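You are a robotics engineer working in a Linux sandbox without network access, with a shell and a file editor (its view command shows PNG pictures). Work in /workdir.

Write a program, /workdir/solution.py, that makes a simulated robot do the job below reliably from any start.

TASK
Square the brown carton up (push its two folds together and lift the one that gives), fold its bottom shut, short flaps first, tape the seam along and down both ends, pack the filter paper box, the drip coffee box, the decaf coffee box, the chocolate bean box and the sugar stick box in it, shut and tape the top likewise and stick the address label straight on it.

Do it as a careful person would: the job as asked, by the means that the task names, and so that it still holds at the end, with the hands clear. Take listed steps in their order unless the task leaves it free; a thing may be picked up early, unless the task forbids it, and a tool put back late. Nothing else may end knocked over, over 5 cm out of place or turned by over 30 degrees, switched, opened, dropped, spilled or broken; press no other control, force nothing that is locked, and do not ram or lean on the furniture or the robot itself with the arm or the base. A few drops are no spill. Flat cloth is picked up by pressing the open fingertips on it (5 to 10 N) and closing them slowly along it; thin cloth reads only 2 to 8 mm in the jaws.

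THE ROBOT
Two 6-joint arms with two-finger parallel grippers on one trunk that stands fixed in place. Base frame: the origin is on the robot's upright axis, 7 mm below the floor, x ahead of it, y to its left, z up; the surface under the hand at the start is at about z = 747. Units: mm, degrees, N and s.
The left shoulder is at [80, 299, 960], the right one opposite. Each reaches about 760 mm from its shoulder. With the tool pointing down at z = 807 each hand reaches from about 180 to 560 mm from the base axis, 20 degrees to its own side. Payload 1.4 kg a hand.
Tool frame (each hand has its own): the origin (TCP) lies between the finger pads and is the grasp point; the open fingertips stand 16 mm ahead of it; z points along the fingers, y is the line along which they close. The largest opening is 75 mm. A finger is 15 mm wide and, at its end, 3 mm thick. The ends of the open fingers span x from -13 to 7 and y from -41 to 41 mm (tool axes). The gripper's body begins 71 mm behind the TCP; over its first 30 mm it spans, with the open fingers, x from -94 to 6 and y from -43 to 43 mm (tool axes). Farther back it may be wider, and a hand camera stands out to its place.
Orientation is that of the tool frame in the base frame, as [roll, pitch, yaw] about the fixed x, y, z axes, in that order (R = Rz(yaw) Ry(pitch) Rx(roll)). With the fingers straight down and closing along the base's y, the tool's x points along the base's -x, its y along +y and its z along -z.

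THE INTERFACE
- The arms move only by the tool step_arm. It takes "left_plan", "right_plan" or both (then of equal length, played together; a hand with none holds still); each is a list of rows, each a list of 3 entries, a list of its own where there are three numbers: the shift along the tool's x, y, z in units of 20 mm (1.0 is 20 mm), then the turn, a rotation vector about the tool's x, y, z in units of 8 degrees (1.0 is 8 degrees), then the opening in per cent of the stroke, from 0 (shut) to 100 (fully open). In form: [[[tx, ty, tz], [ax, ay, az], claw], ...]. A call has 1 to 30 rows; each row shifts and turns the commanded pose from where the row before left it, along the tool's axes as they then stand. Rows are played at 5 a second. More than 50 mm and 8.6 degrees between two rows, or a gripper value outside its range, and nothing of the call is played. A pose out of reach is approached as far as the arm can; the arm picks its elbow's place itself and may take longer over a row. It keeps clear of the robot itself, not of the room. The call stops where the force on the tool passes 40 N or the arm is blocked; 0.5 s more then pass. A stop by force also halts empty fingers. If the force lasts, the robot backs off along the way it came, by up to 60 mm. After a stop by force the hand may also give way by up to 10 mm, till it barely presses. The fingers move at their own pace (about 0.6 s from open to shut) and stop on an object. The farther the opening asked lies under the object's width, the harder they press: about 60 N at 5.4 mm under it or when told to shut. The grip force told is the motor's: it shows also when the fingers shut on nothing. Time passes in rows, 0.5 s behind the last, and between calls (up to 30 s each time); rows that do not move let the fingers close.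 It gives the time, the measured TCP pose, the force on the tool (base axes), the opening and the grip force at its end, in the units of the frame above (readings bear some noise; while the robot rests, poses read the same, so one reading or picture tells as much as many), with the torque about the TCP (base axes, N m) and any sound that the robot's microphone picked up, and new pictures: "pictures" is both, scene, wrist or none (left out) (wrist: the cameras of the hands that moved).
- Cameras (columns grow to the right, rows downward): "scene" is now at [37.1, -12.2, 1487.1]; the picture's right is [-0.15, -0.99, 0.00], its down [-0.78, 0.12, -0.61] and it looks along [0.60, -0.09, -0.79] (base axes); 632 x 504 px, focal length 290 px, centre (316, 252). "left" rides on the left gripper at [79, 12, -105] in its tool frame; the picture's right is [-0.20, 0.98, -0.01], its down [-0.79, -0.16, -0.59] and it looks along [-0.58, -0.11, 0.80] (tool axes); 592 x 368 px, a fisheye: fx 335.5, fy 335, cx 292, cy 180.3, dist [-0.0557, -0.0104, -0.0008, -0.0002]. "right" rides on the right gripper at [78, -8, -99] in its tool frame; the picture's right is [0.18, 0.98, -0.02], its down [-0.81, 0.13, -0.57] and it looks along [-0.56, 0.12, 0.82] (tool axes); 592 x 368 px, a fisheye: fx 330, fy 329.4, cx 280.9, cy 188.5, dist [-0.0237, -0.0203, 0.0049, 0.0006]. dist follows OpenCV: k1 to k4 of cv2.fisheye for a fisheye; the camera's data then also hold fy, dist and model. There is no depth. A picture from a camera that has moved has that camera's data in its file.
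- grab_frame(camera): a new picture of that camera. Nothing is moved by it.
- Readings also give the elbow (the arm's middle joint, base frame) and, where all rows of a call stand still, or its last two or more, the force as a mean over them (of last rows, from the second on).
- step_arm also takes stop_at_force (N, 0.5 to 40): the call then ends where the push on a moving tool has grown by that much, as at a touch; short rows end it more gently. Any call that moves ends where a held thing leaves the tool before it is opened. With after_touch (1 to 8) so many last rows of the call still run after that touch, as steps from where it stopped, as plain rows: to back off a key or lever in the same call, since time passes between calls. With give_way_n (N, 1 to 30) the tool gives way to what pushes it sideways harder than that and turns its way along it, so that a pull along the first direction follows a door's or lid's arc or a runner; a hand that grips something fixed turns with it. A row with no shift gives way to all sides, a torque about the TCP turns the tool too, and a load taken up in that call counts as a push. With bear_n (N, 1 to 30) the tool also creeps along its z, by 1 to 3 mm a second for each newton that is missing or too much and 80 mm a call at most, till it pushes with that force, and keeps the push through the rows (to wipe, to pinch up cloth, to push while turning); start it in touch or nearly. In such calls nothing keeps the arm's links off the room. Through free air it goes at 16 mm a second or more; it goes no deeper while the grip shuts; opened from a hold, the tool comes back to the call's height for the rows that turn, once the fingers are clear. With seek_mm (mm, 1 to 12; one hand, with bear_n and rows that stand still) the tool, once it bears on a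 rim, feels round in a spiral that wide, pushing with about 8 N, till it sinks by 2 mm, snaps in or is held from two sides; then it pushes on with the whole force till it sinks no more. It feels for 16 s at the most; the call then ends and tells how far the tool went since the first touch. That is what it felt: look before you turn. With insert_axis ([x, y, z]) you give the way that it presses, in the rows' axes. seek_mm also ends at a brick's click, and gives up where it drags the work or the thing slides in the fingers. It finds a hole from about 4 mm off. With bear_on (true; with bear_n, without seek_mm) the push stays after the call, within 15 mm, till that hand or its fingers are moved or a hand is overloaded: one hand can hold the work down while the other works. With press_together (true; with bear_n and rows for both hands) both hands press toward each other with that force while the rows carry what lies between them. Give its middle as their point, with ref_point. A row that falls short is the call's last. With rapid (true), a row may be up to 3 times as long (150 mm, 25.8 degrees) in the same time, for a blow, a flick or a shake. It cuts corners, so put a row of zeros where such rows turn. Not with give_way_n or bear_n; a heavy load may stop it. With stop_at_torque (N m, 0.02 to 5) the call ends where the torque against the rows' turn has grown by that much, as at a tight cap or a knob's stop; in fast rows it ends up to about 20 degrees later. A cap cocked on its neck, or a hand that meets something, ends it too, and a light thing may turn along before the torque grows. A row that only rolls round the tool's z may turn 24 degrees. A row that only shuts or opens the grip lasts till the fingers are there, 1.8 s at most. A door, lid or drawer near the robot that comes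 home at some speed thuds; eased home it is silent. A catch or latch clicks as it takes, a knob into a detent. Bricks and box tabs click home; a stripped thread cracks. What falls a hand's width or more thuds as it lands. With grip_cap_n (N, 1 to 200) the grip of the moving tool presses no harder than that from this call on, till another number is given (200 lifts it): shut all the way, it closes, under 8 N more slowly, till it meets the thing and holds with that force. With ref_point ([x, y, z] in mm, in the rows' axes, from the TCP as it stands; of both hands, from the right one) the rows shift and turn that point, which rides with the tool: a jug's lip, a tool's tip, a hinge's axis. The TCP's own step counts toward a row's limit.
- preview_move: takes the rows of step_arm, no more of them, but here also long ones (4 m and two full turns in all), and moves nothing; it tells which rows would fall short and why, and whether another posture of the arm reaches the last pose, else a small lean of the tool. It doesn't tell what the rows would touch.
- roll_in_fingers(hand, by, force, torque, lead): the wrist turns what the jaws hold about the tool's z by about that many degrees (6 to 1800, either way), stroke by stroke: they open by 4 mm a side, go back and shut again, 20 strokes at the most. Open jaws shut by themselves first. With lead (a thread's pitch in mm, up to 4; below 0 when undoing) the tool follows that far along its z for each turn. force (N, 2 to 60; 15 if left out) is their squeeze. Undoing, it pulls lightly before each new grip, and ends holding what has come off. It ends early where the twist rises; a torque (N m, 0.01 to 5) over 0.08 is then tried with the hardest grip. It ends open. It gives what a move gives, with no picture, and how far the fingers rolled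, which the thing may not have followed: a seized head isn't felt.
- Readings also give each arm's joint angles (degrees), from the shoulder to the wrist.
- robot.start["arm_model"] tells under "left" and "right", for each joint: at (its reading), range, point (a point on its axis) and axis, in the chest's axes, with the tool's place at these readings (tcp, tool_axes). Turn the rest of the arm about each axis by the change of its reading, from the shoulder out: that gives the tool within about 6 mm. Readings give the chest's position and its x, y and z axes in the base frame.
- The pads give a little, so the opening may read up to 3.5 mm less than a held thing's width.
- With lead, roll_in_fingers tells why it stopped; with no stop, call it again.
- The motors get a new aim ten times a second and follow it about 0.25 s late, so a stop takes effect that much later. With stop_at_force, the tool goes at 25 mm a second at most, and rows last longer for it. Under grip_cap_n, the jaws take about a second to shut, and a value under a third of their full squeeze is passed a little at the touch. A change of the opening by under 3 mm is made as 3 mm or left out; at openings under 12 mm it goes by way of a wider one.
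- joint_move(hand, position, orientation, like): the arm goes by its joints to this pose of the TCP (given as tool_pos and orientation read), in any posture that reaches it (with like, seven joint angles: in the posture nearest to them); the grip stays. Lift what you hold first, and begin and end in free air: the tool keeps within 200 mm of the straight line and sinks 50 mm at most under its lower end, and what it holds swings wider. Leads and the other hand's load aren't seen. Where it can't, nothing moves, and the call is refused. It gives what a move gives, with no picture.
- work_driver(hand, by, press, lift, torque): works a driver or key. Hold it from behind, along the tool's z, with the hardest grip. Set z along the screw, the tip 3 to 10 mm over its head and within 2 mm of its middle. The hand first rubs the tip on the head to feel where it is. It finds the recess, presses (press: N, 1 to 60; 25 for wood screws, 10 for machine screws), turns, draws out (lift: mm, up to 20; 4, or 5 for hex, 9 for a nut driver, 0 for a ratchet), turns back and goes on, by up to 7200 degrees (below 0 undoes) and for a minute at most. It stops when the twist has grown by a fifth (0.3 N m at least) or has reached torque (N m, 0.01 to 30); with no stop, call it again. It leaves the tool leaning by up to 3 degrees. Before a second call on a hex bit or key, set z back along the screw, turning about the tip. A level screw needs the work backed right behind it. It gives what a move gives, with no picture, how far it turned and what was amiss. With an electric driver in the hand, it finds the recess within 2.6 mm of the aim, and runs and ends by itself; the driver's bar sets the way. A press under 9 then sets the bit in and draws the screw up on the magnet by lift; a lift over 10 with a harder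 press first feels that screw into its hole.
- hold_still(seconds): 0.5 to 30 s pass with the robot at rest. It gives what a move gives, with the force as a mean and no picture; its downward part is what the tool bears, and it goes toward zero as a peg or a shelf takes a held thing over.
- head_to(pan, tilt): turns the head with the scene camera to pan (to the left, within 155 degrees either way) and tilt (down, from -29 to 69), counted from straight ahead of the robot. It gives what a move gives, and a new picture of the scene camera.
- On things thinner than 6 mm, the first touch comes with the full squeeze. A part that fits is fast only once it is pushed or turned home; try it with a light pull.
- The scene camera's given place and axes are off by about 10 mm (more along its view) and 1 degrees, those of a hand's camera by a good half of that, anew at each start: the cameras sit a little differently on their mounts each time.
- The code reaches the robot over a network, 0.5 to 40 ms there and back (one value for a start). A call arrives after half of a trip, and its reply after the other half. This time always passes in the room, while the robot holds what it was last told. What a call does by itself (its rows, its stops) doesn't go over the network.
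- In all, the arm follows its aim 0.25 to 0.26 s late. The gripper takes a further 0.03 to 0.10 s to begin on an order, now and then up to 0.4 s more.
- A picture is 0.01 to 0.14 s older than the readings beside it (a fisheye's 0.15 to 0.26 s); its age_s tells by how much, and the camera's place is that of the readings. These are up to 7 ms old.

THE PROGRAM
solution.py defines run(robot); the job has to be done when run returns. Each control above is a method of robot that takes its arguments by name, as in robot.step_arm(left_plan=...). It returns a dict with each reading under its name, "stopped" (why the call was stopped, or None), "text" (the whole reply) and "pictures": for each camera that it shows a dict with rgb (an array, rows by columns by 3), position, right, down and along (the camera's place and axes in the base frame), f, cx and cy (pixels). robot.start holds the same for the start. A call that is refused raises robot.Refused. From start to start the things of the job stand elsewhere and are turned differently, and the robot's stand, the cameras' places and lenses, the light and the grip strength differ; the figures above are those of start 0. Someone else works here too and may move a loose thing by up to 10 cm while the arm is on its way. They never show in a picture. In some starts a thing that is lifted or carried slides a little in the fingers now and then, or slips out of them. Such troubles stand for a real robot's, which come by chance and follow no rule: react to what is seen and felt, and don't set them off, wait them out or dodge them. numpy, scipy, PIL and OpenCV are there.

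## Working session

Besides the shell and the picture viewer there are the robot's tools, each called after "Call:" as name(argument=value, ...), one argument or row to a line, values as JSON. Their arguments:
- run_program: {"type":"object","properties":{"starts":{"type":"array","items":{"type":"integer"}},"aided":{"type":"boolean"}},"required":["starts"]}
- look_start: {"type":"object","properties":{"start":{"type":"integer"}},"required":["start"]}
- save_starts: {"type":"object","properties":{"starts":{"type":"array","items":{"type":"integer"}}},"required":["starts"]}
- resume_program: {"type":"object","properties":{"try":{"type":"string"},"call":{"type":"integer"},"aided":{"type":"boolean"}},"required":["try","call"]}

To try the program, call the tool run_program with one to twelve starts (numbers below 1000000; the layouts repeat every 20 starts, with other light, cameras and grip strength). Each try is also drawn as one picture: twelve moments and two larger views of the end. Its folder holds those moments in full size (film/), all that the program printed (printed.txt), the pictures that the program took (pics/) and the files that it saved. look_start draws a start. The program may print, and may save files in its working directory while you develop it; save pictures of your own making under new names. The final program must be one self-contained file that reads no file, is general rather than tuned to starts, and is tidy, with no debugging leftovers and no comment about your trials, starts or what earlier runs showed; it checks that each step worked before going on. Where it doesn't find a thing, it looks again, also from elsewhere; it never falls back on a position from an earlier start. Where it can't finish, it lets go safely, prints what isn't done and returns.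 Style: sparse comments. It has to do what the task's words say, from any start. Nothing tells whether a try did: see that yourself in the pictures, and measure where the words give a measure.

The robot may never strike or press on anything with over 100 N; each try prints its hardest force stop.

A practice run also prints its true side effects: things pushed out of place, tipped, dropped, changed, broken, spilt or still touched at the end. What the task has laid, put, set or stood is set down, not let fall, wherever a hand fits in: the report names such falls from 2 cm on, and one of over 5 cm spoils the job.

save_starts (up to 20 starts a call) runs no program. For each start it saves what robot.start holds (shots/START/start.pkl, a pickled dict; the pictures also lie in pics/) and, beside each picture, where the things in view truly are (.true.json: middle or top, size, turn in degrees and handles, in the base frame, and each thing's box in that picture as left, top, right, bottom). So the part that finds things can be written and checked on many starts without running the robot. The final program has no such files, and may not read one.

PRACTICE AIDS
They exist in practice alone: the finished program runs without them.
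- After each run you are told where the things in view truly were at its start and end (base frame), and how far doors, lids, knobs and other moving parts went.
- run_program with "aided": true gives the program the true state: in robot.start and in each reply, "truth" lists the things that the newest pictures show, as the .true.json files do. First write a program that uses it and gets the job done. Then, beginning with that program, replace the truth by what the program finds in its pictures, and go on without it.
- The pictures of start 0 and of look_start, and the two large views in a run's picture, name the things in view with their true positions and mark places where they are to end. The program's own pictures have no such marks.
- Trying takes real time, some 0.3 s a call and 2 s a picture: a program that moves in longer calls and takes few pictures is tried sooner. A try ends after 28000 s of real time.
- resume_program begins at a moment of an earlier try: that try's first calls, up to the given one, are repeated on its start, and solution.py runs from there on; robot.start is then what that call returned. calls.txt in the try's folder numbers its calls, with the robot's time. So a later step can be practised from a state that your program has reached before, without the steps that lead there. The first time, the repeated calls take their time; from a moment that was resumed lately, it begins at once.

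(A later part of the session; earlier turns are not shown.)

View /workdir/v/a.png

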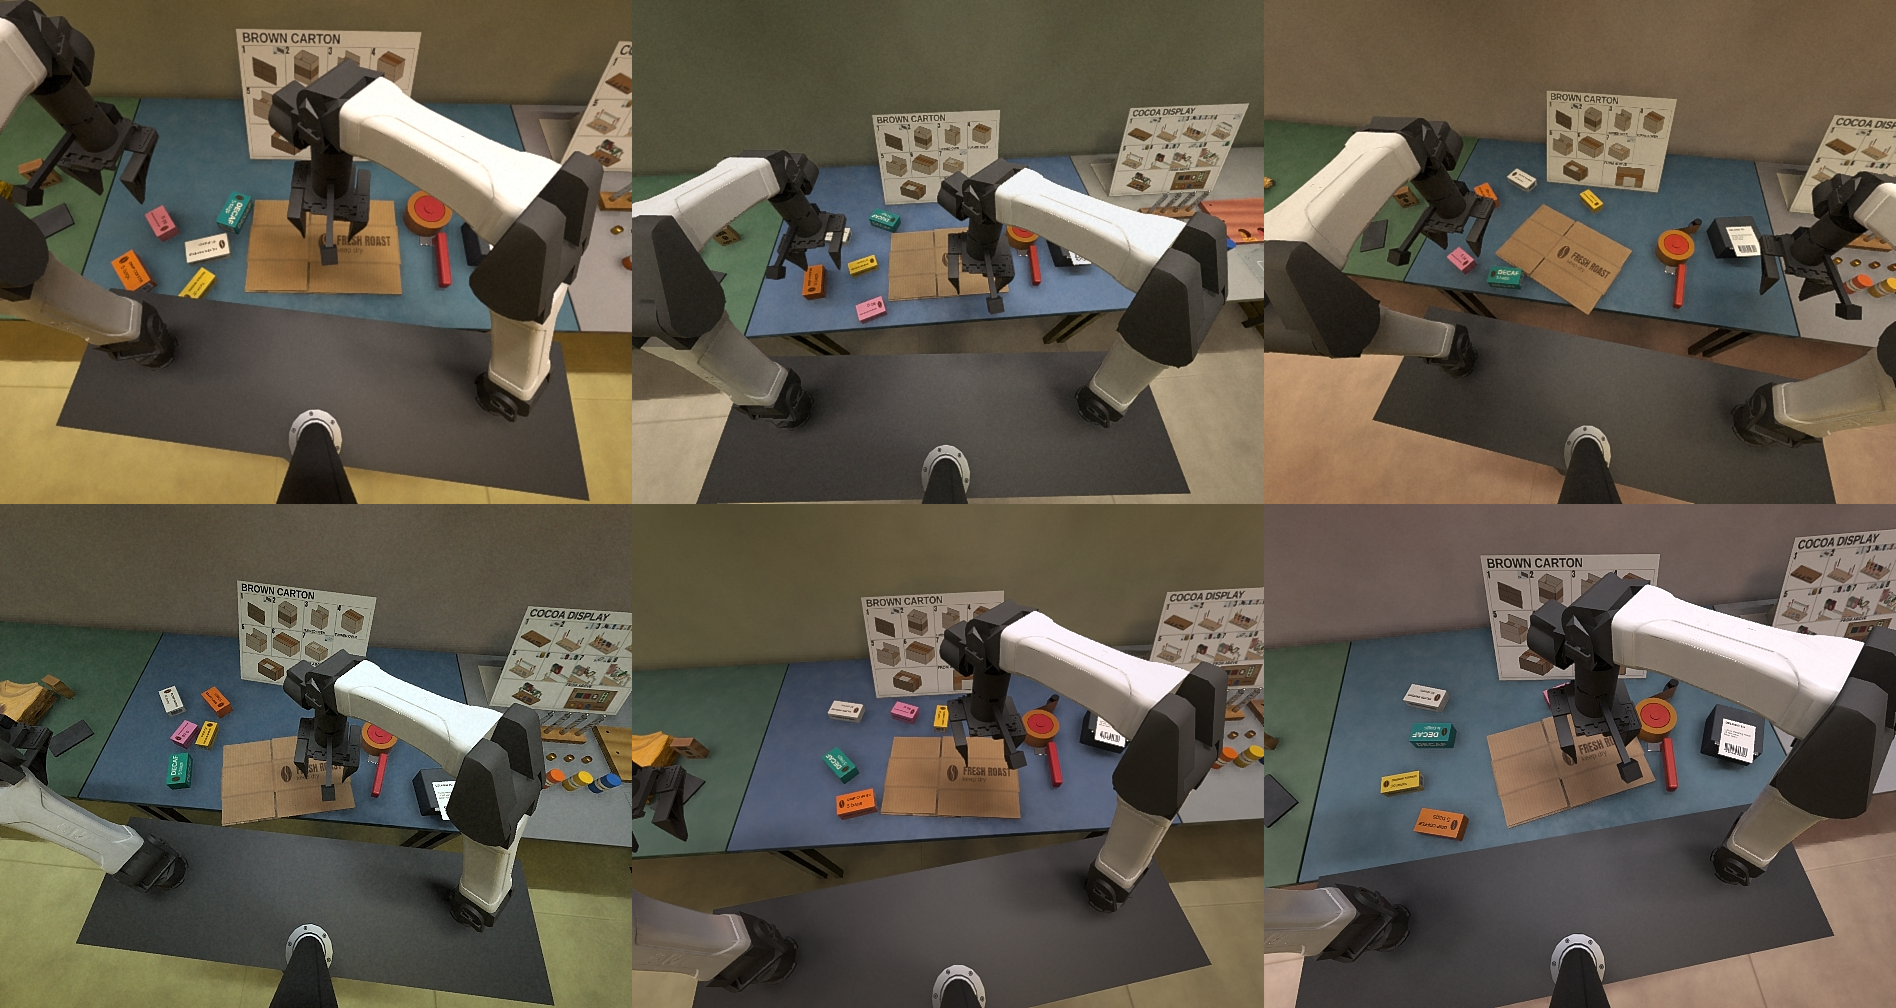

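```bash
cd /workdir; python3 -c "
import pickle,json
for s in range(20):
    d=pickle.load(open(f'shots/{s}/start.pkl','rb'))
    p=d['pictures']
    print(s,d['left_tool_pos'],d['right_tool_pos'],d['head pan, tilt'],p['scene']['f'],p['scene']['position'],p['left']['f'],p['right']['f'],d['chest position'])
for s in [3,8]:
    T={}
    for c in ['scene','left','right']:
        for t in json.load(open(f'shots/{s}/pics/000_{c}.true.json'))['things']:
            T[t['name']]=t
    for n,t in T.items():
        if 'box' not in n: print(t)
"; pip list 2>/dev/null
```

```text
0 [349.2, 282.7, 984.5] [270.6, -45.0, 962.3] [-8.4, 52.3] 289.8 [  37.1  -12.2 1487.1] 335.5 330.0 [0.1, 0.1, 960.1]
1 [294.8, 382.5, 1002.5] [272.4, 18.6, 977.3] [6.1, 66.0] 320.0 [  19.3    6.9 1469.2] 331.6 313.5 [-0.0, -0.0, 960.1]
2 [343.8, 284.8, 946.4] [264.2, -64.7, 974.9] [-1.3, 57.1] 264.8 [  32.1   -1.7 1480.3] 317.7 329.1 [-0.1, 0.1, 960.0]
3 [261.4, 331.6, 1003.9] [312.9, -355.8, 945.1] [11.4, 58.5] 266.7 [  28.7   15.1 1478.5] 339.2 324.7 [-0.0, -0.0, 960.0]
4 [186.3, 626.9, 949.5] [272.0, 5.5, 947.4] [5.7, 61.5] 280.7 [  25.7    7.2 1474.6] 299.1 328.1 [-0.1, 0.2, 959.9]
5 [258.8, 464.5, 997.4] [312.1, -123.2, 1003.2] [-10.6, 57.7] 301.3 [  29.9  -14.2 1479.5] 333.6 302.8 [-0.2, 0.0, 960.0]
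6 [230.1, 497.5, 980.6] [259.2, -84.7, 993.4] [-9.1, 64.1] 315.2 [  21.5  -10.8 1471.4] 320.1 313.2 [0.1, -0.1, 959.9]
7 [331.8, 383.7, 971.7] [271.9, 10.8, 949.9] [8.1, 54.9] 301.6 [  34.1   11.5 1483.4] 314.8 310.7 [0.1, 0.0, 960.0]
8 [230.4, 607.6, 950.3] [305.9, -378.7, 947.3] [2.3, 51.0] 304.9 [  39.5    3.5 1489.1] 294.6 326.0 [0.0, -0.0, 959.9]
9 [278.2, 335.6, 1016.0] [310.1, -366.0, 959.2] [7.2, 60.6] 245.9 [  26.7    9.2 1475.6] 319.8 336.4 [0.0, -0.0, 960.0]
10 [300.3, 259.9, 1001.2] [326.5, -72.0, 947.0] [-8.9, 66.4] 252.7 [  18.1  -10.  1468.7] 322.7 318.5 [0.0, 0.0, 960.0]
11 [282.0, 571.4, 961.7] [267.1, -65.3, 992.9] [-3.4, 52.8] 266.7 [  37.3   -5.  1486.5] 333.9 333.0 [0.1, 0.1, 959.9]
12 [309.0, 249.2, 1004.5] [270.5, -43.0, 1000.4] [-5.8, 63.9] 247.4 [  22.4   -6.9 1471.6] 324.0 315.5 [0.0, -0.1, 960.1]
13 [279.9, 421.2, 974.1] [402.2, -371.6, 940.7] [2.1, 65.2] 303.0 [  20.7    2.4 1470. ] 331.5 316.1 [0.0, 0.0, 959.9]
14 [240.7, 601.4, 957.8] [270.5, -47.3, 958.0] [3.9, 56.1] 264.8 [  33.2    5.4 1481.7] 322.8 336.5 [0.1, -0.1, 960.1]
15 [302.1, 254.0, 993.3] [270.2, -34.9, 957.7] [-1.4, 56.3] 297.0 [  33.1   -1.9 1481.4] 325.8 287.9 [0.0, 0.0, 959.9]
16 [298.5, 249.4, 953.4] [269.4, -58.0, 987.6] [2.2, 53.9] 264.4 [  36.1    3.2 1484.9] 321.0 332.6 [-0.0, -0.2, 960.0]
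17 [270.8, 289.8, 1009.8] [272.3, 40.5, 964.4] [8.3, 59.5] 322.4 [  28.    10.8 1477.1] 319.9 334.0 [-0.1, -0.0, 960.0]
18 [372.0, 371.3, 949.0] [271.8, -3.8, 976.1] [-2.2, 63.4] 314.6 [  23.4   -2.7 1472.2] 317.6 298.2 [0.0, 0.1, 960.0]
19 [222.5, 506.8, 964.5] [269.7, -49.6, 964.7] [-6.0, 55.5] 286.1 [  33.7   -8.3 1482.5] 320.3 321.6 [-0.0, -0.0, 959.9]
{'name': 'brown carton inside', 'top': [426.0, 255.0, 812.0], 'size': [208.0, 138.0], 'yaw': -113.0}
{'name': 'address label', 'centre': [539.0, -366.0, 809.0], 'size': [76.0, 100.0, 0.0], 'yaw': -76.0, 'tilt': 0, 'foot_top_z': [808.0, 809.0], 'box': [197, 264, 283, 328]}
{'name': 'brown carton left bottom flap', 'centre': [403.0, 303.0, 742.0], 'handles': [[366.0, 293.0, 743.0]], 'moves': 'turns', 'axis': [-0.4, -0.92, 0.03], 'pivot': [438.0, 288.0, 742.0], 'now': 0.0, 'shut_open': [90.0, 0.0], 'box': [589, 145, 625, 205]}
{'name': 'brown carton front bottom flap', 'centre': [386.0, 272.0, 735.0], 'handles': [[372.0, 317.0, 735.0]], 'moves': 'turns', 'axis': [0.4, 0.92, 0.0], 'pivot': [421.0, 257.0, 735.0], 'now': 0.0, 'shut_open': [90.0, 0.0]}
{'name': 'red tape gun', 'centre': [467.0, -182.0, 763.0], 'size': [307.0, 125.0, 58.0], 'yaw': -4.0, 'tilt': 0, 'foot_top_z': [734.0, 792.0], 'handles': [[372.0, -193.0, 763.0]], 'box': [319, 97, 439, 320]}
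{'name': 'label feeder', 'centre': [571.0, -358.0, 771.0], 'size': [120.0, 118.0, 75.0], 'yaw': -76.0, 'tilt': 0, 'foot_top_z': [734.0, 809.0], 'box': [188, 239, 305, 343]}
{'name': 'brown carton back bottom flap', 'centre': [326.0, 135.0, 744.0], 'handles': [[285.0, 114.0, 744.0]], 'moves': 'turns', 'axis': [-0.4, -0.92, 0.0], 'pivot': [361.0, 119.0, 744.0], 'now': 0.0, 'shut_open': [90.0, 0.0], 'box': [537, 69, 613, 178]}
{'name': 'brown carton left wall', 'centre': [481.0, 269.0, 742.0], 'moves': 'turns', 'axis': [-0.92, 0.4, 0.0], 'pivot': [452.0, 200.0, 743.0], 'now': 2.0, 'shut_open': [90.0, 0.0], 'box': [558, 181, 607, 242]}
{'name': 'brown carton right bottom flap', 'centre': [316.0, 101.0, 738.0], 'handles': [[298.0, 135.0, 737.0]], 'moves': 'turns', 'axis': [0.4, 0.92, -0.03], 'pivot': [351.0, 86.0, 738.0], 'now': -0.0, 'shut_open': [90.0, 0.0], 'box': [534, 71, 573, 127]}
{'name': 'brown carton back wall', 'centre': [408.0, 99.0, 744.0], 'moves': 'turns', 'axis': [-0.92, 0.4, 0.0], 'pivot': [364.0, -2.0, 743.0], 'now': 178.0, 'shut_open': [90.0, 0.0], 'box': [498, 115, 590, 229]}
{'name': 'brown carton right wall', 'centre': [394.0, 67.0, 738.0], 'moves': 'turns', 'axis': [-0.92, 0.4, 0.0], 'pivot': [424.0, 136.0, 737.0], 'now': 2.0, 'shut_open': [90.0, 0.0], 'box': [499, 118, 542, 179]}
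{'name': 'brown carton inside', 'top': [457.0, 193.0, 813.0], 'size': [208.0, 138.0], 'yaw': -115.0}
{'name': 'address label', 'centre': [369.0, -383.0, 810.0], 'size': [76.0, 100.0, 0.0], 'yaw': -115.0, 'tilt': 0, 'foot_top_z': [809.0, 810.0], 'box': [192, 52, 333, 183]}
{'name': 'label feeder', 'centre': [399.0, -397.0, 772.0], 'size': [120.0, 118.0, 75.0], 'yaw': -115.0, 'tilt': 0, 'foot_top_z': [734.0, 809.0], 'box': [177, 46, 324, 215]}
{'name': 'red tape gun', 'centre': [465.0, -218.0, 763.0], 'size': [307.0, 125.0, 58.0], 'yaw': -16.0, 'tilt': 0, 'foot_top_z': [734.0, 792.0], 'handles': [[370.0, -209.0, 763.0]], 'box': [282, 81, 469, 276]}
{'name': 'slate coaster', 'centre': [482.0, 817.0, 738.0], 'size': [120.0, 75.0, 8.0], 'yaw': -3.0, 'tilt': 0, 'foot_top_z': [734.0, 742.0], 'box': [635, 243, 651, 265]}
{'name': 'roast sample tin', 'centre': [423.0, -702.0, 765.0], 'size': [37.0, 37.0, 62.0], 'yaw': -92.0, 'tilt': 0, 'foot_top_z': [734.0, 796.0], 'box': [-15, 82, 37, 135]}
{'name': 'riser knob', 'centre': [513.0, -701.0, 743.0], 'size': [20.0, 20.0, 18.0], 'yaw': -92.0, 'tilt': 0, 'foot_top_z': [734.0, 752.0], 'box': [26, 145, 43, 164]}
{'name': 'size sign', 'centre': [593.0, 793.0, 769.0], 'size': [56.0, 28.0, 70.0], 'yaw': -115.0, 'tilt': 0, 'foot_top_z': [734.0, 804.0], 'box': [618, 261, 643, 299]}
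{'name': 'brown carton right top flap', 'centre': [497.0, -29.0, 739.0], 'handles': [[524.0, -42.0, 739.0]], 'moves': 'turns', 'axis': [-0.42, -0.91, 0.03], 'pivot': [463.0, -13.0, 739.0], 'now': -0.0, 'shut_open': [90.0, 0.0], 'box': [436, 192, 475, 223]}
```

```bash
mkdir -p /workdir/src /workdir/exp; cd /workdir; cat > src/kin.py <<'EOF'
import math
import time

import cv2
import numpy as np
from scipy.optimize import least_squares
from scipy.spatial.transform import Rotation

HANDS = ("left", "right")
UP = np.array([0.0, 0.0, 1.0])


def vec(*a):
    return np.array(a, float)


def unit(v):
    v = np.asarray(v, float)
    return v / np.linalg.norm(v)


def rot(axis, deg):
    return Rotation.from_rotvec(unit(axis) * math.radians(deg)).as_matrix()


def rotv(v):
    return Rotation.from_rotvec(np.radians(v)).as_matrix()


def logr(R):
    return np.degrees(Rotation.from_matrix(R).as_rotvec())


def pose(p, R=None):
    T = np.eye(4)
    T[:3, 3] = p
    if R is not None:
        T[:3, :3] = R
    return T


def inv(T):
    return pose(-T[:3, :3].T @ T[:3, 3], T[:3, :3].T)


def apply(T, p):
    return np.asarray(p, float) @ T[:3, :3].T + T[:3, 3]


def axes(z, x=None, y=None):
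    z = unit(z)
    if x is not None:
        y = unit(np.cross(z, x))
    else:
        y = unit(y - z * np.dot(y, z))
    return np.column_stack([np.cross(y, z), y, z])


def blend(A, B, s):
    return pose(A[:3, 3] + s * (B[:3, 3] - A[:3, 3]), A[:3, :3] @ rotv(s * logr(A[:3, :3].T @ B[:3, :3])))


def wrap(a, period=360.0):
    return (a + period / 2) % period - period / 2


UPPER, FORE, FORE_BEND, WRIST, REACH, OFFSET = 264.0, 252.2, 13.76, 74.0, 166.3, 44.0
LIMITS = np.array([[-148, 173], [-88, 118], [2, 175], [-88, 88], [2, 178], [-118, 118]], float)


def side(hand):
    return 1.0 if hand == "left" else -1.0


def chain(hand, q):
    s = side(hand)
    R = rot(UP, -s * q[0])
    shoulder = vec(60, 300 * s, 960) + 20 * R[:, 0]
    y = vec(0, 1, 0)
    elbow = shoulder + UPPER * (R @ rot(y, q[1]))[:, 2]
    wrist = elbow + FORE * (R @ rot(y, q[1] + q[2] - FORE_BEND))[:, 2]
    R = R @ rot(y, q[1] + q[2] + q[3])
    knuckle = wrist + WRIST * R[:, 2]
    R = R @ rot((1, 0, 0), -s * (q[4] - 90)) @ rot(UP, -s * q[5])
    return shoulder, elbow, wrist, knuckle, pose(knuckle + R @ vec(OFFSET, 0, REACH), R)


def solve_arm(hand, T):
    s = side(hand)
    R = T[:3, :3]
    k = T[:3, 3] - R @ vec(OFFSET, 0, REACH) - vec(60, 300 * s, 960)
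    turn = math.atan2(k[1], k[0])
    c, n = math.cos(turn), math.sin(turn)
    L = np.array([[c, n, 0], [-n, c, 0], [0, 0, 1]]) @ R
    swing = -math.asin(max(-1.0, min(1.0, L[1, 2])))
    pitch = math.atan2(L[0, 2], L[2, 2]) % (2 * math.pi)
    roll = math.atan2(L[1, 0], L[1, 1])
    r = math.hypot(k[0], k[1]) - 20 - WRIST * math.sin(pitch)
    h = k[2] - WRIST * math.cos(pitch)
    d = math.hypot(r, h)
    cos_bend = (d * d - UPPER ** 2 - FORE ** 2) / (2 * UPPER * FORE)
    bend = math.acos(max(-1.0, min(1.0, cos_bend)))
    lean = math.atan2(r, h) - math.atan2(FORE * math.sin(bend), UPPER + FORE * math.cos(bend))
    q = np.degrees([-s * turn, lean, bend, pitch - lean - bend, -s * swing, -s * roll])
    q += (0, 0, FORE_BEND, -FORE_BEND, 90, 0)
    margin = min((q - LIMITS[:, 0]).min(), (LIMITS[:, 1] - q).min(), (UPPER + FORE - 4 - d) / 2)
    return q, margin
EOF
python3 -c "
import sys; sys.path.insert(0,'src')
from kin import *
import pickle
np.set_printoptions(precision=2,suppress=True)
for s in range(0,20,3):
    d=pickle.load(open(f'shots/{s}/start.pkl','rb'))
    for h in HANDS:
        q=np.delete(d['arm_model'][h]['at'],2)
        T=chain(h,q)[-1]
        Tm=pose(d[h+'_tool_pos'],Rotation.from_euler('xyz',d[h+'_orientation'],degrees=True).as_matrix())
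        print(h,T[:3,3]-Tm[:3,3],logr(T[:3,:3].T@Tm[:3,:3]),solve_arm(h,Tm)[0]-q)
"

```

```text
left [-0.17  0.1  -0.02] [-0.04 -0.01  0.  ] [ 0.04  0.03 -0.05  0.01  0.04  0.04]
right [-0.14  0.23 -0.  ] [ 0.02 -0.01  0.01] [-0.03 -0.    0.    0.01  0.02 -0.03]
left [ 0.04  0.   -0.11] [-0.03  0.   -0.06] [ 0.01 -0.01 -0.02  0.02  0.03  0.07]
right [-0.13 -0.04 -0.01] [0.02 0.   0.01] [ 0.02  0.02 -0.03  0.    0.02  0.03]
left [0.11 0.04 0.  ] [-0.04  0.01 -0.03] [ 0.01 -0.04  0.04 -0.02  0.03  0.04]
right [-0.19 -0.14 -0.07] [ 0.04  0.01 -0.06] [ 0.01  0.09 -0.12  0.07  0.02 -0.05]
left [ 0.01  0.24 -0.03] [-0.03  0.05  0.06] [ 0.08  0.03 -0.03  0.04  0.03  0.02]
right [ 0.07  0.04 -0.06] [-0.03 -0.03  0.03] [-0.03 -0.03  0.02 -0.01 -0.04 -0.  ]
left [0.02 0.08 0.06] [-0.03  0.04 -0.04] [ 0.02  0.04 -0.02  0.03  0.03  0.06]
right [0.27 0.09 0.1 ] [ 0.03 -0.03 -0.02] [ 0.04 -0.06  0.1  -0.04  0.04  0.02]
left [-0.01  0.19 -0.05] [ 0.03  0.04 -0.01] [ 0.01  0.04 -0.04  0.04 -0.04  0.02]
right [-0.05  0.12 -0.12] [ 0.   -0.03  0.02] [-0.01 -0.03  0.01  0.    0.02  0.01]
left [ 0.06 -0.4   0.03] [ 0.05 -0.04 -0.04] [-0.09 -0.02  0.03 -0.03 -0.05 -0.05]
right [ 0.05  0.   -0.08] [-0.03 -0.04 -0.01] [ 0.01 -0.06  0.06 -0.05  0.   -0.01]
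```

```bash
cd /workdir; cat > exp/e1.py <<'EOF'

import os, sys, json, pickle
np.set_printoptions(precision=1,suppress=True,linewidth=200)
def read(r,h):
    return pose(r[h+'_tool_pos'],Rotation.from_euler('xyz',r[h+'_orientation'],degrees=True).as_matrix())
def rows(A,B,g,v=30,w=7):
    n=max(1,int(math.ceil(max(np.linalg.norm(B[:3,3]-A[:3,3])/v,np.linalg.norm(logr(A[:3,:3].T@B[:3,:3]))/w))))
    out=[];P=A
    for i in range(n):
        Q=blend(A,B,(i+1)/n);D=inv(P)@Q
        out.append([(D[:3,3]/20).tolist(),(logr(D[:3,:3])/8).tolist(),g]);P=Q
    return out
def run(robot):
    print(os.getcwd(), os.listdir('.'), os.path.exists('/workdir/src'))
    print([a for a in dir(robot) if not a.startswith('_')])
    r=robot.start
    print(r.keys())
    cmd={h:read(r,h) for h in HANDS}
    def go(h,T,g=100,pic='none'):
        r=robot.step_arm(**{h+'_plan':rows(cmd[h],T,g)},pictures=pic)
        cmd[h]=T
        M=read(r,h)
        print(h,'t',r['time_s'],'err',M[:3,3]-T[:3,3],logr(M[:3,:3]@T[:3,:3].T),'q',r[h+'_joint angles'],solve_arm(h,T),'F',r[h+'_force'],r['stopped'])
        return r
    D=axes((0,0,-1),x=(-1,0,0))
    r=go('right',pose((300,-500,1000),rot(UP,-40)@D),pic='both')
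    print(r['text']); print(r.keys())
    r=go('left',pose((300,550,1000),rot(UP,40)@D),pic='both')
    for i in range(3): go('left',cmd['left'])
    r=robot.head_to(pan=0,tilt=55); print(r['text'])
    for t in r['truth']: print(t)
    # instruction sheet
    F=axes((1,0.2,-0.1),x=(0,0,1))
    go('right',pose((450,-150,1000),D))
    go('right',pose((650,-100,1000),axes((1,0.2,-0.9),x=(0,0,-1))),pic='wrist')
    go('right',pose((680,-50,960),axes((1,0.1,-1.1),x=(0,0,-1))),pic='wrist')
    go('right',pose((680,50,960),axes((1,0.1,-1.1),x=(0,0,-1))),pic='wrist')
    go('right',pose((680,-150,960),axes((1,0.1,-1.1),x=(0,0,-1))),pic='wrist')
    go('right',pose((670,-50,880),axes((1,0.1,-1.1),x=(0,0,-1))),pic='wrist')
    go('right',pose((670,50,880),axes((1,0.1,-1.1),x=(0,0,-1))),pic='wrist')
    go('right',pose((450,-150,1000),D))
    go('right',pose((420,-250,900),D),pic='wrist')
    go('right',pose((480,-250,860),D),pic='wrist')
    go('right',pose((450,-200,860),rot(UP,-90)@D),pic='wrist')
    go('right',pose((450,-250,900),D))
    go('right',pose((450,-300,860),rot(UP,90)@D),pic='wrist')
    go('right',pose((350,-430,900),D),pic='wrist')
    go('right',pose((380,-380,880),rot(UP,-90)@D),pic='wrist')
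    go('right',pose((380,-480,880),rot(UP,70)@D),pic='wrist')
    r=go('right',pose((300,-500,1000),rot(UP,-40)@D))
    print(robot.preview_move(right_plan=[[[10,0,0],[0,0,0],100]]))
EOF
cat src/kin.py exp/e1.py > solution.py
```

```text
(no output)
```

Call:
run_program(
  starts=[0],
  aided=true,
)

```text
start 0: the program ran to its end; ended at 51 s after 24 calls; force stops 0; side effects: none; picture: runs/003_start0/film.png
truly, at the start (base frame, mm): brown carton middle [436.0, 54.0, 748.0], turned -94.0 degrees; filter paper box middle [618.0, 102.0, 761.0], turned 123.0 degrees; brown carton inside top [392.0, 57.0, 825.0], turned -94.0 degrees; drip coffee box middle [556.0, 224.0, 767.0], turned -10.0 degrees; decaf coffee box middle [620.0, 367.0, 767.0], turned 90.0 degrees; chocolate bean box middle [439.0, 298.0, 764.0], turned 178.0 degrees; sugar stick box middle [324.0, 360.0, 762.0], turned 8.0 degrees; address label middle [374.0, -428.0, 822.0], turned -94.0 degrees; brown carton back bottom flap middle [338.0, -90.0, 758.0], turned to 0.0 degrees (shut 90.0, open 0.0); brown carton front bottom flap middle [348.0, 60.0, 748.0], turned to 0.0 degrees (shut 90.0, open 0.0); brown carton back wall middle [427.0, -95.0, 758.0], turned to 178.0 degrees (shut 90.0, open 0.0); brown carton left bottom flap middle [354.0, 95.0, 755.0], turned to 0.0 degrees (shut 90.0, open 0.0); brown carton left wall middle [439.0, 89.0, 755.0], turned to 2.0 degrees (shut 90.0, open 0.0); brown carton back top flap middle [516.0, -101.0, 758.0], turned to 0.0 degrees (shut 90.0, open 0.0); brown carton front top flap middle [525.0, 49.0, 748.0], turned to 0.0 degrees (shut 90.0, open 0.0); brown carton left top flap middle [523.0, 84.0, 755.0],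 turned to 0.0 degrees (shut 90.0, open 0.0)
truly, at the end (base frame, mm): brown carton middle [436.0, 54.0, 748.0], turned -94.0 degrees; filter paper box middle [618.0, 102.0, 761.0], turned 123.0 degrees; brown carton inside top [392.0, 57.0, 825.0], turned -94.0 degrees; drip coffee box middle [556.0, 224.0, 767.0], turned -10.0 degrees; decaf coffee box middle [620.0, 367.0, 767.0], turned 90.0 degrees; chocolate bean box middle [439.0, 298.0, 764.0], turned 178.0 degrees; sugar stick box middle [324.0, 360.0, 762.0], turned 8.0 degrees; address label middle [374.0, -428.0, 822.0], turned -94.0 degrees; roast sample tin middle [350.0, -766.0, 778.0], turned -94.0 degrees; slate coaster middle [440.0, 673.0, 751.0], turned 35.0 degrees; roast sample tin middle [345.0, -841.0, 778.0], turned -94.0 degrees; label feeder middle [407.0, -430.0, 784.0], turned -94.0 degrees; riser knob middle [440.0, -768.0, 756.0], turned -94.0 degrees; roast sample tin middle [341.0, -916.0, 778.0], turned -94.0 degrees; riser knob middle [437.0, -821.0, 756.0], turned -94.0 degrees; size sign middle [588.0, 686.0, 782.0], turned -40.0 degrees
truly, parts that move: brown carton back bottom flap turns from 90 (shut) to 0 (open) degrees: 0 at the start, 0 to 0 on the way, 0 at the end; brown carton front bottom flap turns from 90 (shut) to 0 (open) degrees: 0 at the start, 0 to 0 on the way, 0 at the end; brown carton back wall turns from 90 (shut) to 0 (open) degrees: 178 at the start, 178 to 178 on the way, 178 at the end; brown carton left bottom flap turns from 90 (shut) to 0 (open) degrees: 0 at the start, 0 to 0 on the way, 0 at the end; brown carton left wall turns from 90 (shut) to 0 (open) degrees: 2 at the start, 2 to 2 on the way, 2 at the end; brown carton back top flap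 turns from 90 (shut) to 0 (open) degrees: 0 at the start, 0 to 0 on the way, 0 at the end; brown carton front top flap turns from 90 (shut) to 0 (open) degrees: 0 at the start, 0 to 0 on the way, 0 at the end; brown carton left top flap turns from 90 (shut) to 0 (open) degrees: 0 at the start, 0 to 0 on the way, 0 at the end
, 63.9, 86.2, 89.8, -17.3] (array([-39.8,  19. ,  77.7,  83.2,  90. ,   0.2]), np.float64(4.761010845103442)) F [-1.1, 3.0, -0.9] None
{'stopped': None, 'text': 'every row is in reach', 'every row is in reach': '', 'truth': [{'name': 'brown carton', 'centre': [436.0, 54.0, 748.0], 'size': [220.0, 101.0, 4.0], 'yaw': -94.0, 'tilt': 0, 'foot_top_z': [747.0, 750.0]}, {'name': 'filter paper box', 'centre': [618.0, 102.0, 761.0], 'size': [100.0, 55.0, 28.0], 'yaw': 123.0, 'tilt': 0, 'foot_top_z': [747.0, 775.0]}, {'name': 'brown carton inside', 'top': [392.0, 57.0, 825.0], 'size': [208.0, 138.0], 'yaw': -94.0}, {'name': 'drip coffee box', 'centre': [556.0, 224.0, 767.0], 'size': [95.0, 52.0, 40.0], 'yaw': -10.0, 'tilt': 0, 'foot_top_z': [747.0, 787.0]}, {'name': 'decaf coffee box', 'centre': [620.0, 367.0, 767.0], 'size': [95.0, 52.0, 40.0], 'yaw': 90.0, 'tilt': 0, 'foot_top_z': [747.0, 787.0]}, {'name': 'chocolate bean box', 'centre': [439.0, 298.0, 764.0], 'size': [75.0, 48.0, 34.0], 'yaw': 178.0, 'tilt': 0, 'foot_top_z': [747.0, 781.0]}, {'name': 'sugar stick box', 'centre': [324.0, 360.0, 762.0], 'size': [85.0, 40.0, 30.0], 'yaw': 8.0, 'tilt': 0, 'foot_top_z': [747.0, 777.0]}, {'name': 'address label', 'centre': [374.0, -428.0, 822.0], 'size': [76.0, 100.0, 0.0], 'yaw': -94.0, 'tilt': 0, 'foot_top_z': [821.0, 823.0]}, {'name': 'roast sample tin', 'centre': [350.0, -766.0, 778.0], 'size': [37.0, 37.0, 62.0], 'yaw': -94.0, 'tilt': 0, 'foot_top_z': [747.0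, 809.0]}, {'name': 'slate coaster', 'centre': [440.0, 673.0, 751.0], 'size': [120.0, 75.0, 8.0], 'yaw': 35.0, 'tilt': 0, 'foot_top_z': [747.0, 755.0]}, {'name': 'roast sample tin', 'centre': [345.0, -841.0, 778.0], 'size': [37.0, 37.0, 62.0], 'yaw': -94.0, 'tilt': 0, 'foot_top_z': [747.0, 809.0]}, {'name': 'label feeder', 'centre': [407.0, -430.0, 784.0], 'size': [120.0, 118.0, 75.0], 'yaw': -94.0, 'tilt': 0, 'foot_top_z': [747.0, 822.0]}, {'name': 'riser knob', 'centre': [440.0, -768.0, 756.0], 'size': [20.0, 20.0, 18.0], 'yaw': -94.0, 'tilt': 0, 'foot_top_z': [747.0, 765.0]}, {'name': 'riser knob', 'centre': [437.0, -821.0, 756.0], 'size': [20.0, 20.0, 18.0], 'yaw': -94.0, 'tilt': 0, 'foot_top_z': [747.0, 765.0]}, {'name': 'size sign', 'centre': [588.0, 686.0, 782.0], 'size': [56.0, 28.0, 70.0], 'yaw': -40.0, 'tilt': 0, 'foot_top_z': [747.0, 817.0]}, {'name': 'riser post', 'centre': [525.0, -780.0, 808.0], 'size': [15.0, 15.0, 113.0], 'yaw': -94.0, 'tilt': 0, 'foot_top_z': [752.0, 865.0]}], 'pictures': {}}
```

```bash
cd /workdir; ls -R runs/003_start0 | head -80; cut -c1-400 runs/003_start0/printed.txt; head -5 runs/003_start0/calls.txt | cut -c1-300
```

```text
runs/003_start0:
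calls.txt
film
film.png
pics
printed.txt
solution.py

runs/003_start0/film:
00_0s.png
01_4s.png
02_6s.png
03_10s.png
04_16s.png
05_21s.png
06_21s.png
07_26s.png
08_33s.png
09_39s.png
10_47s.png
11_51s.png

runs/003_start0/pics:
000_left.json
000_left.png
000_right.json
000_right.png
000_scene.json
000_scene.png
001_right.json
001_right.png
001_scene.json
001_scene.png
002_left.json
002_left.png
002_scene.json
002_scene.png
006_scene.json
006_scene.png
008_right.json
008_right.png
009_right.json
009_right.png
011_right.json
011_right.png
012_right.json
012_right.png
013_right.json
013_right.png
014_right.json
014_right.png
017_right.json
017_right.png
018_right.json
018_right.png
020_right.json
020_right.png
023_right.json
023_right.png
024_right.json
024_right.png
026_right.json
026_right.png
027_right.json
027_right.png
/workdir/runs/003_start0 ['.link', 'solution.py', 'printed.txt', 'pics'] True
['Refused', 'start']
dict_keys(['stopped', 'text', 'time_s', 'left_tool_pos', 'left_orientation', 'left_force', 'left_wrist_torque', 'left_opening', 'left_finger_force', 'left_joint angles', 'left_elbow', 'right_tool_pos', 'right_orientation', 'right_force', 'right_wrist_torque', 'right_opening', 'right_finger_force', 'right_joint angles', 'right_elbow', 'chest position', 'chest axes', 'head pan, tilt', 'truth', 'pict
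right t 3.8 err [ 0.2  0.2 -0.7] [-0.9 -0.3 -0.1] q [-39.5, 18.2, 0.0, 78.8, 82.2, 90.5, 0.5] (array([-39.8,  19. ,  77.7,  83.2,  90. ,   0.2]), np.float64(4.761010845103442)) F [0.2, 0.3, 0.9] None
time_s: 3.8
left_tool_pos: [349.3, 282.9, 984.5]
left_orientation: [179.3, 0.9, -180.0]
left_force: [-0.1, 0.4, -0.1]
left_wrist_torque: [0.03, -0.01, 0.02]
left_opening: 75.1
left_finger_force: 0.0
left_joint angles: [3.3, 12.6, 0.0, 89.3, 77.1, 90.7, 3.3]
left_elbow: [137.9, 295.9, 1218.0]
right_tool_pos: [300.2, -499.8, 999.3]
right_orientation: [-179.5, 0.8, 139.9]
right_force: [0.2, 0.3, 0.9]
right_wrist_torque: [0.01, -0.02, 0.0]
right_opening: 75.1
right_finger_force: 0.2
right_joint angles: [-39.5, 18.2, 0.0, 78.8, 82.2, 90.5, 0.5]
right_elbow: [139.0, -365.1, 1210.9]
right joints allow a turn about the tool's z of: [120.0, -120.0]
chest position: [0.1, -0.0, 960.1]
chest axes: [[1.0, 0.0, 0.0], [0.0, 1.0, 0.0001], [0.0, -0.0001, 1.0]]
head pan, tilt: [-8.4, 52.3]
dict_keys(['stopped', 'text', 'time_s', 'left_tool_pos', 'left_orientation', 'left_force', 'left_wrist_torque', 'left_opening', 'left_finger_force', 'left_joint angles', 'left_elbow', 'right_tool_pos', 'right_orientation', 'right_force', 'right_wrist_torque', 'right_opening', 'right_finger_force', 'right_joint angles', 'right_elbow', "right joints allow a turn about the tool's z of", 'chest positi
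left t 6.3 err [-1.   0.4  0.9] [ 0.8 -0.3  0.2] q [-45.5, 26.8, 0.0, 66.4, 86.1, 90.3, -5.3] (array([-45.5,  27.6,  65.5,  86.8,  90. ,  -5.5]), np.float64(1.1565484506004537)) F [-2.1, -2.8, -2.0] None
left t 7.0 err [-0.8  0.7  1. ] [ 0.8 -0.4  0.2] q [-45.5, 26.8, 0.0, 66.5, 86.0, 90.4, -5.2] (array([-45.5,  27.6,  65.5,  86.8,  90. ,  -5.5]), np.float64(1.1565484506004537)) F [-1.4, -1.4, -0.8] None
left t 7.8 err [-0.8  0.7  1. ] [ 0.8 -0.4  0.2] q [-45.5, 26.8, 0.0, 66.5, 86.0, 90.4, -5.2] (array([-45.5,  27.6,  65.5,  86.8,  90. ,  -5.5]), np.float64(1.1565484506004537)) F [-1.0, -1.3, -1.1] None
left t 8.5 err [-0.8  0.7  1. ] [ 0.8 -0.4  0.2] q [-45.5, 26.8, 0.0, 66.5, 86.0, 90.4, -5.2] (array([-45.5,  27.6,  65.5,  86.8,  90. ,  -5.5]), np.float64(1.1565484506004537)) F [-1.3, -1.9, -0.9] None
time_s: 9.6
left_tool_pos: [299.2, 550.7, 1001.0]
left_orientation: [179.6, 0.8, -139.8]
left_force: [-1.9, -1.5, -1.1]
left_wrist_torque: [0.01, 0.0, 0.03]
left_opening: 75.1
left_finger_force: 0.0
left_joint angles: [-45.5, 26.8, 0.0, 66.5, 86.0, 90.4, -5.2]
left_elbow: [157.0, 399.3, 1196.0]
right_tool_pos: [299.9, -499.5, 999.3]
right_orientation: [-179.6, 0.7, 139.9]
right_force: [0.0, 1.6, -1.0]
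right_wrist_torque: [-0.02, 0.0, -0.04]
right_opening: 75.1
right_finger_force: 0.1
right_joint angles: [-39.6, 18.2, 0.0, 78.8, 82.3, 90.4, 0.5]
right_elbow: [139.0, -365.1, 1210.9]
chest position: [0.1, 0.1, 960.1]
chest axes: [[1.0, 0.0, 0.0], [0.0, 1.0, 0.0], [0.0, 0.0, 1.0]]
head pan, tilt: [0.0, 55.0]
{'name': 'brown carton', 'centre': [436.0, 54.0, 748.0], 'size': [220.0, 101.0, 4.0], 'yaw': -94.0, 'tilt': 0, 'foot_top_z': [747.0, 750.0]}
{'name': 'filter paper box', 'centre': [618.0, 102.0, 761.0], 'size': [100.0, 55.0, 28.0], 'yaw': 123.0, 'tilt': 0, 'foot_top_z': [747.0, 775.0]}
{'name': 'brown carton inside', 'top': [392.0, 57.0, 825.0], 'size': [208.0, 138.0], 'yaw': -94.0}
{'name': 'drip coffee box', 'centre': [556.0, 224.0, 767.0], 'size': [95.0, 52.0, 40.0], 'yaw': -10.0, 'tilt': 0, 'foot_top_z': [747.0, 787.0]}
{'name': 'decaf coffee box', 'centre': [620.0, 367.0, 767.0], 'size': [95.0, 52.0, 40.0], 'yaw': 90.0, 'tilt': 0, 'foot_top_z': [747.0, 787.0]}
{'name': 'chocolate bean box', 'centre': [439.0, 298.0, 764.0], 'size': [75.0, 48.0, 34.0], 'yaw': 178.0, 'tilt': 0, 'foot_top_z': [747.0, 781.0]}
{'name': 'sugar stick box', 'centre': [324.0, 360.0, 762.0], 'size': [85.0, 40.0, 30.0], 'yaw': 8.0, 'tilt': 0, 'foot_top_z': [747.0, 777.0]}
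{'name': 'address label', 'centre': [374.0, -428.0, 822.0], 'size': [76.0, 100.0, 0.0], 'yaw': -94.0, 'tilt': 0, 'foot_top_z': [821.0, 823.0]}
{'name': 'label feeder', 'centre': [407.0, -430.0, 784.0], 'size': [120.0, 118.0, 75.0], 'yaw': -94.0, 'tilt': 0, 'foot_top_z': [747.0, 822.0]}
{'name': 'slate coaster', 'centre': [440.0, 673.0, 751.0], 'size': [120.0, 75.0, 8.0], 'yaw': 35.0, 'tilt': 0, 'foot_top_z': [747.0, 755.0]}
{'name': 'roast sample tin', 'centre': [350.0, -766.0, 778.0], 'size': [37.0, 37.0, 62.0], 'yaw': -94.0, 'tilt': 0, 'foot_top_z': [747.0, 809.0]}
{'name': 'red tape gun', 'centre': [468.0, -283.0, 776.0], 'size': [307.0, 125.0, 58.0], 'yaw': 6.0, 'tilt': 0, 'foot_top_z': [747.0, 805.0], 'handles': [[377.0, -311.0, 776.0]]}
{'name': 'size sign', 'centre': [588.0, 686.0, 782.0], 'size': [56.0, 28.0, 70.0], 'yaw': -40.0, 'tilt': 0, 'foot_top_z': [747.0, 817.0]}
{'name': 'riser knob', 'centre': [440.0, -768.0, 756.0], 'size': [20.0, 20.0, 18.0], 'yaw': -94.0, 'tilt': 0, 'foot_top_z': [747.0, 765.0]}
{'name': 'riser post', 'centre': [525.0, -780.0, 808.0], 'size': [15.0, 15.0, 113.0], 'yaw': -94.0, 'tilt': 0, 'foot_top_z': [752.0, 865.0]}
{'name': 'roast sample tin', 'centre': [345.0, -841.0, 778.0], 'size': [37.0, 37.0, 62.0], 'yaw': -94.0, 'tilt': 0, 'foot_top_z': [747.0, 809.0]}
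right t 12.3 err [-35.2 -80.    0.6] [ 0.5 -1.1 -8.9] q [8.9, 29.8, 0.0, 61.9, 87.0, 89.7, 17.8] (array([ 19.1,  57.5,  13.8, 108.8,  90. ,  19.1]), np.float64(-20.78681284939249)) F [-0.4, -1.1, -0.4] None
right t 14.4 err [ -31.7 -112.3    7.4] [ 0.8 -0.5 -9.3] q [10.1, 32.3, 0.0, 68.2, 30.6, 95.6, 5.8] (array([20.1, 53.6, 32.6, 45.5, 96.6,  5.8]), 1.4847715915583706) F [-2.3, -1.1, -0.4] None
right t 15.6 err [ -21.  -119.4    5.9] [ 0.8 -1.3 -8.4] q [14.4, 55.9, 0.0, 33.4, 48.2, 101.3, 13.0] (array([ 24.1,  68.3,  13.8,  57. , 102.3,  13.8]), -25.83179840880308) F [-4.1, -1.7, -1.4] None
right t 16.3 err [ -20.3 -199.4   -0.6] [ 0.5 -0.5 -8.5] q [16.5, 63.0, 0.0, 20.6, 55.0, 102.7, 14.6] (array([ 32.3,  69.9,  13.8,  57.1, 107.6,  20.3]), -49.00019486516959) F [-2.8, -0.6, -0.3] None
right t 18.2 err [ -53.1 -195.6  -11.1] [-0.   1.  -9.5] q [-4.7, 40.2, 0.0, 64.3, 34.0, 89.4, -0.7] (array([14.7, 67. , 13.8, 57.1, 96.1,  6.7]), -9.705347462606994) F [1.7, 0.7, 0.1] None
right t 19.7 err [ -35.6 -196.4    7. ] [ 0.4 -0.7 -8.6] q [6.5, 43.2, 0.0, 74.2, 19.8, 96.1, 7.1] (array([ 24.5,  76. ,  13.8,  49.4, 102.6,  14.1]), -9.238844262492478) F [-1.1, -0.1, 0.5] None
right t 21.1 err [ -19.9 -197.4    3.4] [ 0.6 -1.  -8.6] q [17.0, 53.0, 0.0, 57.4, 27.7, 103.0, 15.0] (array([ 32.8,  77. ,  13.8,  50.1, 107.9,  20.7]), -33.622293441678664) F [-3.7, -2.2, 0.4] None
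right t 23.8 err [ -46.8 -159.3   -7.9] [-0.3 -0.3 -9.2] q [-2.2, 26.1, 0.0, 69.5, 84.1, 90.4, 6.9] (array([ 19.1,  57.5,  13.8, 108.8,  90. ,  19.1]), np.float64(-20.78681284939249)) F [2.2, -0.5, -0.3] None
right t 25.3 err [ -66.4 -155.4   -5.4] [-0.5  0.4 -9.1] q [-18.2, 21.0, 0.0, 99.3, 60.0, 90.6, -9.1] (array([ 7.1, 31.7, 82.2, 66.1, 90. ,  7.1]), np.float64(21.869523936892705)) F [0.7, -0.3, 0.7] None
right t 26.4 err [ -71.3 -166.4   -1.3] [-0.6  0.1 -8.9] q [-17.2, 34.9, 0.0, 86.8, 58.3, 90.6, -8.3] (array([ 6.2, 48.3, 63.6, 68.2, 90. ,  6.2]), np.float64(19.84202687433843)) F [-2.3, 0.6, 0.3] None
right t 29.6 err [ -59.5 -161.6   -7.4] [ 0.2  0.9 -9. ] q [-17.9, 21.8, 0.0, 108.4, 50.7, 90.1, 81.1] (array([ 8.2, 31.2, 92.4, 56.4, 90. , 98.2]), np.float64(19.82876644005026)) F [2.2, -0.6, -0.5] None
right t 32.7 err [ -66.4 -160.    -6. ] [-0.1 -0.6 -9.7] q [-17.8, 26.6, 0.0, 91.2, 61.6, 89.9, -8.1] (array([ 6.6, 38.9, 70.5, 70.5, 90. ,  6.6]), np.float64(17.45966190590707)) F [-1.4, 0.0, 0.0] None
right t 35.8 err [ -73.9 -156.3   -6.9] [ 0.1  0.9 -9.4] q [-19.2, 22.2, 0.0, 107.7, 51.0, 90.1, -99.8] (array([  6.4,  30.9,  92.9,  56.2,  90. , -83.6]), np.float64(31.765200425090264)) F [1.6, -0.2, 0.6] None
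right t 39.0 err [ -92.4 -139.9   -4.4] [-0.7 -0.7 -8.4] q [-48.9, 22.2, 0.0, 97.1, 59.8, 90.0, -40.5] (array([-21.3,  21.1,  97.8,  61.1,  90. , -21.3]), np.float64(26.934213808082838)) F [-2.2, 0.7, -0.7] None
right t 42.3 err [ -86.1 -144.6   -7.2] [ 0.5  0.5 -8.4] q [-49.7, 22.1, 0.0, 102.9, 55.6, 89.9, 48.7] (array([-21.2,  19.3, 105.1,  55.6,  90. ,  68.8]), np.float64(32.398546433222215)) F [1.0, -2.3, 0.7] None
right t 47.4 err [-101.4 -142.2   -8.7] [ 0.9  0.5 -9.1] q [-49.9, 26.5, 0.0, 96.7, 57.7, 89.7, -110.8] (array([-22.5,  23.2,  99.6,  57.2,  90. , -92.5]), np.float64(25.518725029606088)) F [0.8, -0.4, -0.7] None
right t 51.1 err [-103.1 -131.1   -4.8] [-0.4 -0.4 -8.3] q [-65.5, 29.4, 0.0, 63.9, 86.2, 89.8, -17.3] (array([-39.8,  19. ,  77.7,  83.2,  90. ,   0.2]), np.float64(4.761010845103442)) F [-1.1, 3.0, -0.9] None
{'stopped': None, 'text': 'every row is in reach', 'every row is in reach': '', 'truth': [{'name': 'brown carton', 'centre': [436.0, 54.0, 748.0], 'size': [220.0, 101.0, 4.0], 'yaw': -94.0, 'tilt': 0, 'foot_top_z': [747.0, 750.0]}, {'name': 'filter paper box', 'centre': [618.0, 102.0, 761.0], 'size': [100.0, 55.0, 28.0], 'yaw': 123.0, 'tilt': 0, 'foot_top_z': [747.0, 775.0]}, {'name': 'brown carto
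1 3.8 s step_arm
2 6.3 s step_arm
3 7.0 s step_arm
4 7.8 s step_arm
5 8.5 s step_arm
```

View /workdir/runs/003_start0/film.png

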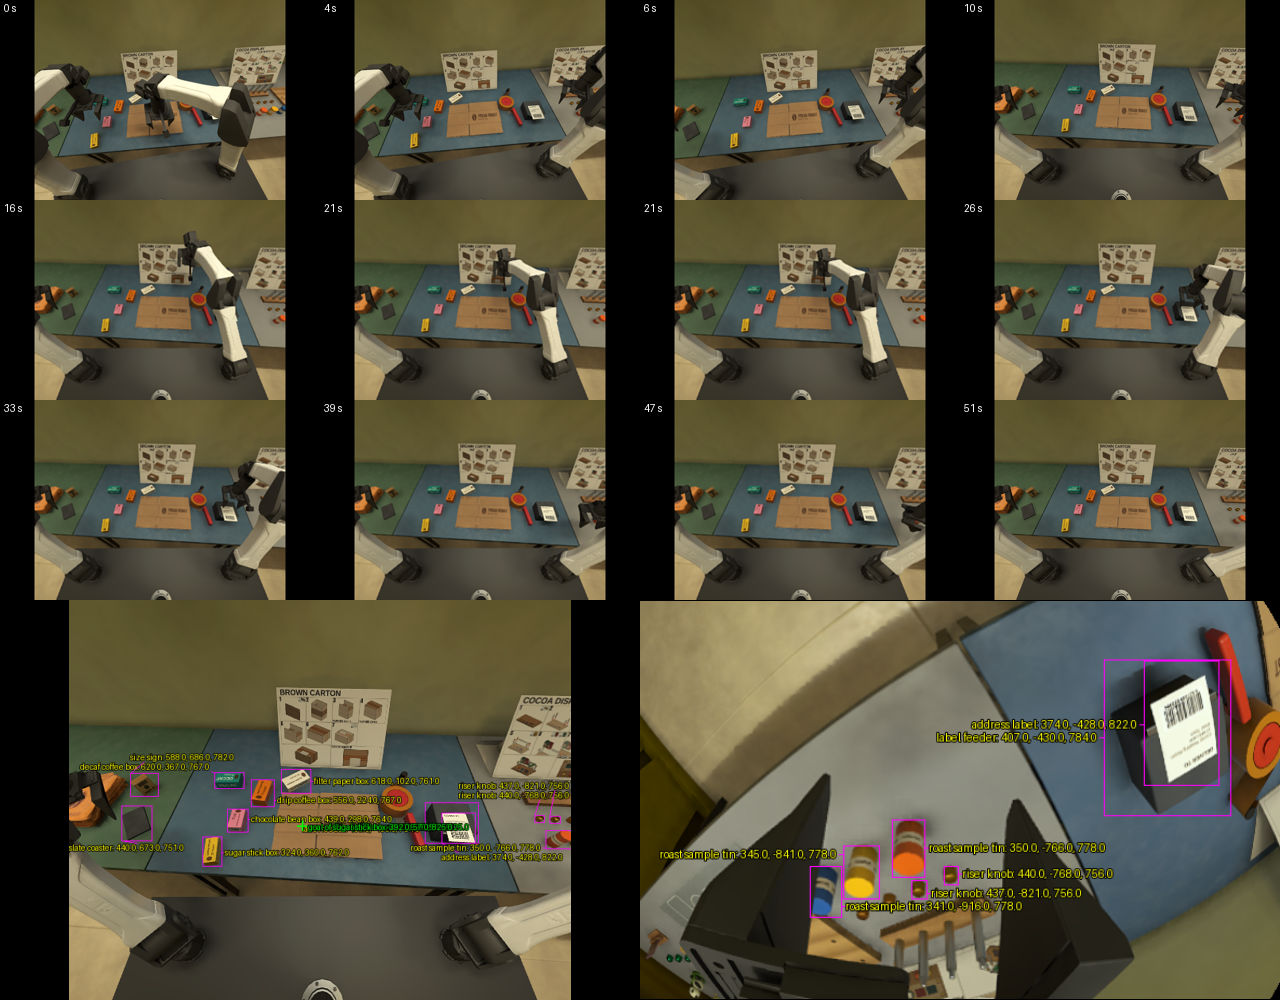

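```bash
cd /workdir; cat > mont.py <<'EOF'
import sys,glob
from PIL import Image,ImageDraw
def mont(files,out='/workdir/v/a.png',cols=3,scale=1.0,rot=False):
    ims=[Image.open(f).convert('RGB') for f in files]
    if rot: ims=[i.rotate(180) if 'scene' not in f and 'film' not in f else i for i,f in zip(ims,files)]
    ims=[i.resize((int(i.width*scale),int(i.height*scale)),Image.LANCZOS) for i in ims]
    w=max(i.width for i in ims);h=max(i.height for i in ims)
    cols=min(cols,len(ims))
    W=Image.new('RGB',(w*cols,h*((len(ims)+cols-1)//cols)))
    for k,(i,f) in enumerate(zip(ims,files)):
        ImageDraw.Draw(i).text((3,3),f.split('/')[-1][:-4],fill=(255,255,0))
        W.paste(i,((k%cols)*w,(k//cols)*h))
    W.save(out)
if __name__=='__main__':
    a=sys.argv[1:];kw={}
    while a and '=' in a[0]:
        k,v=a.pop(0).split('=');kw[k]=v if k=='out' else eval(v)
    mont(a,**kw)
EOF
P=runs/003_start0/pics; python3 mont.py rot=1 $P/00[89]_right.png $P/01[1-4]_right.png $P/01[78]_right.png $P/020_right.png
```

```text
(no output)
```

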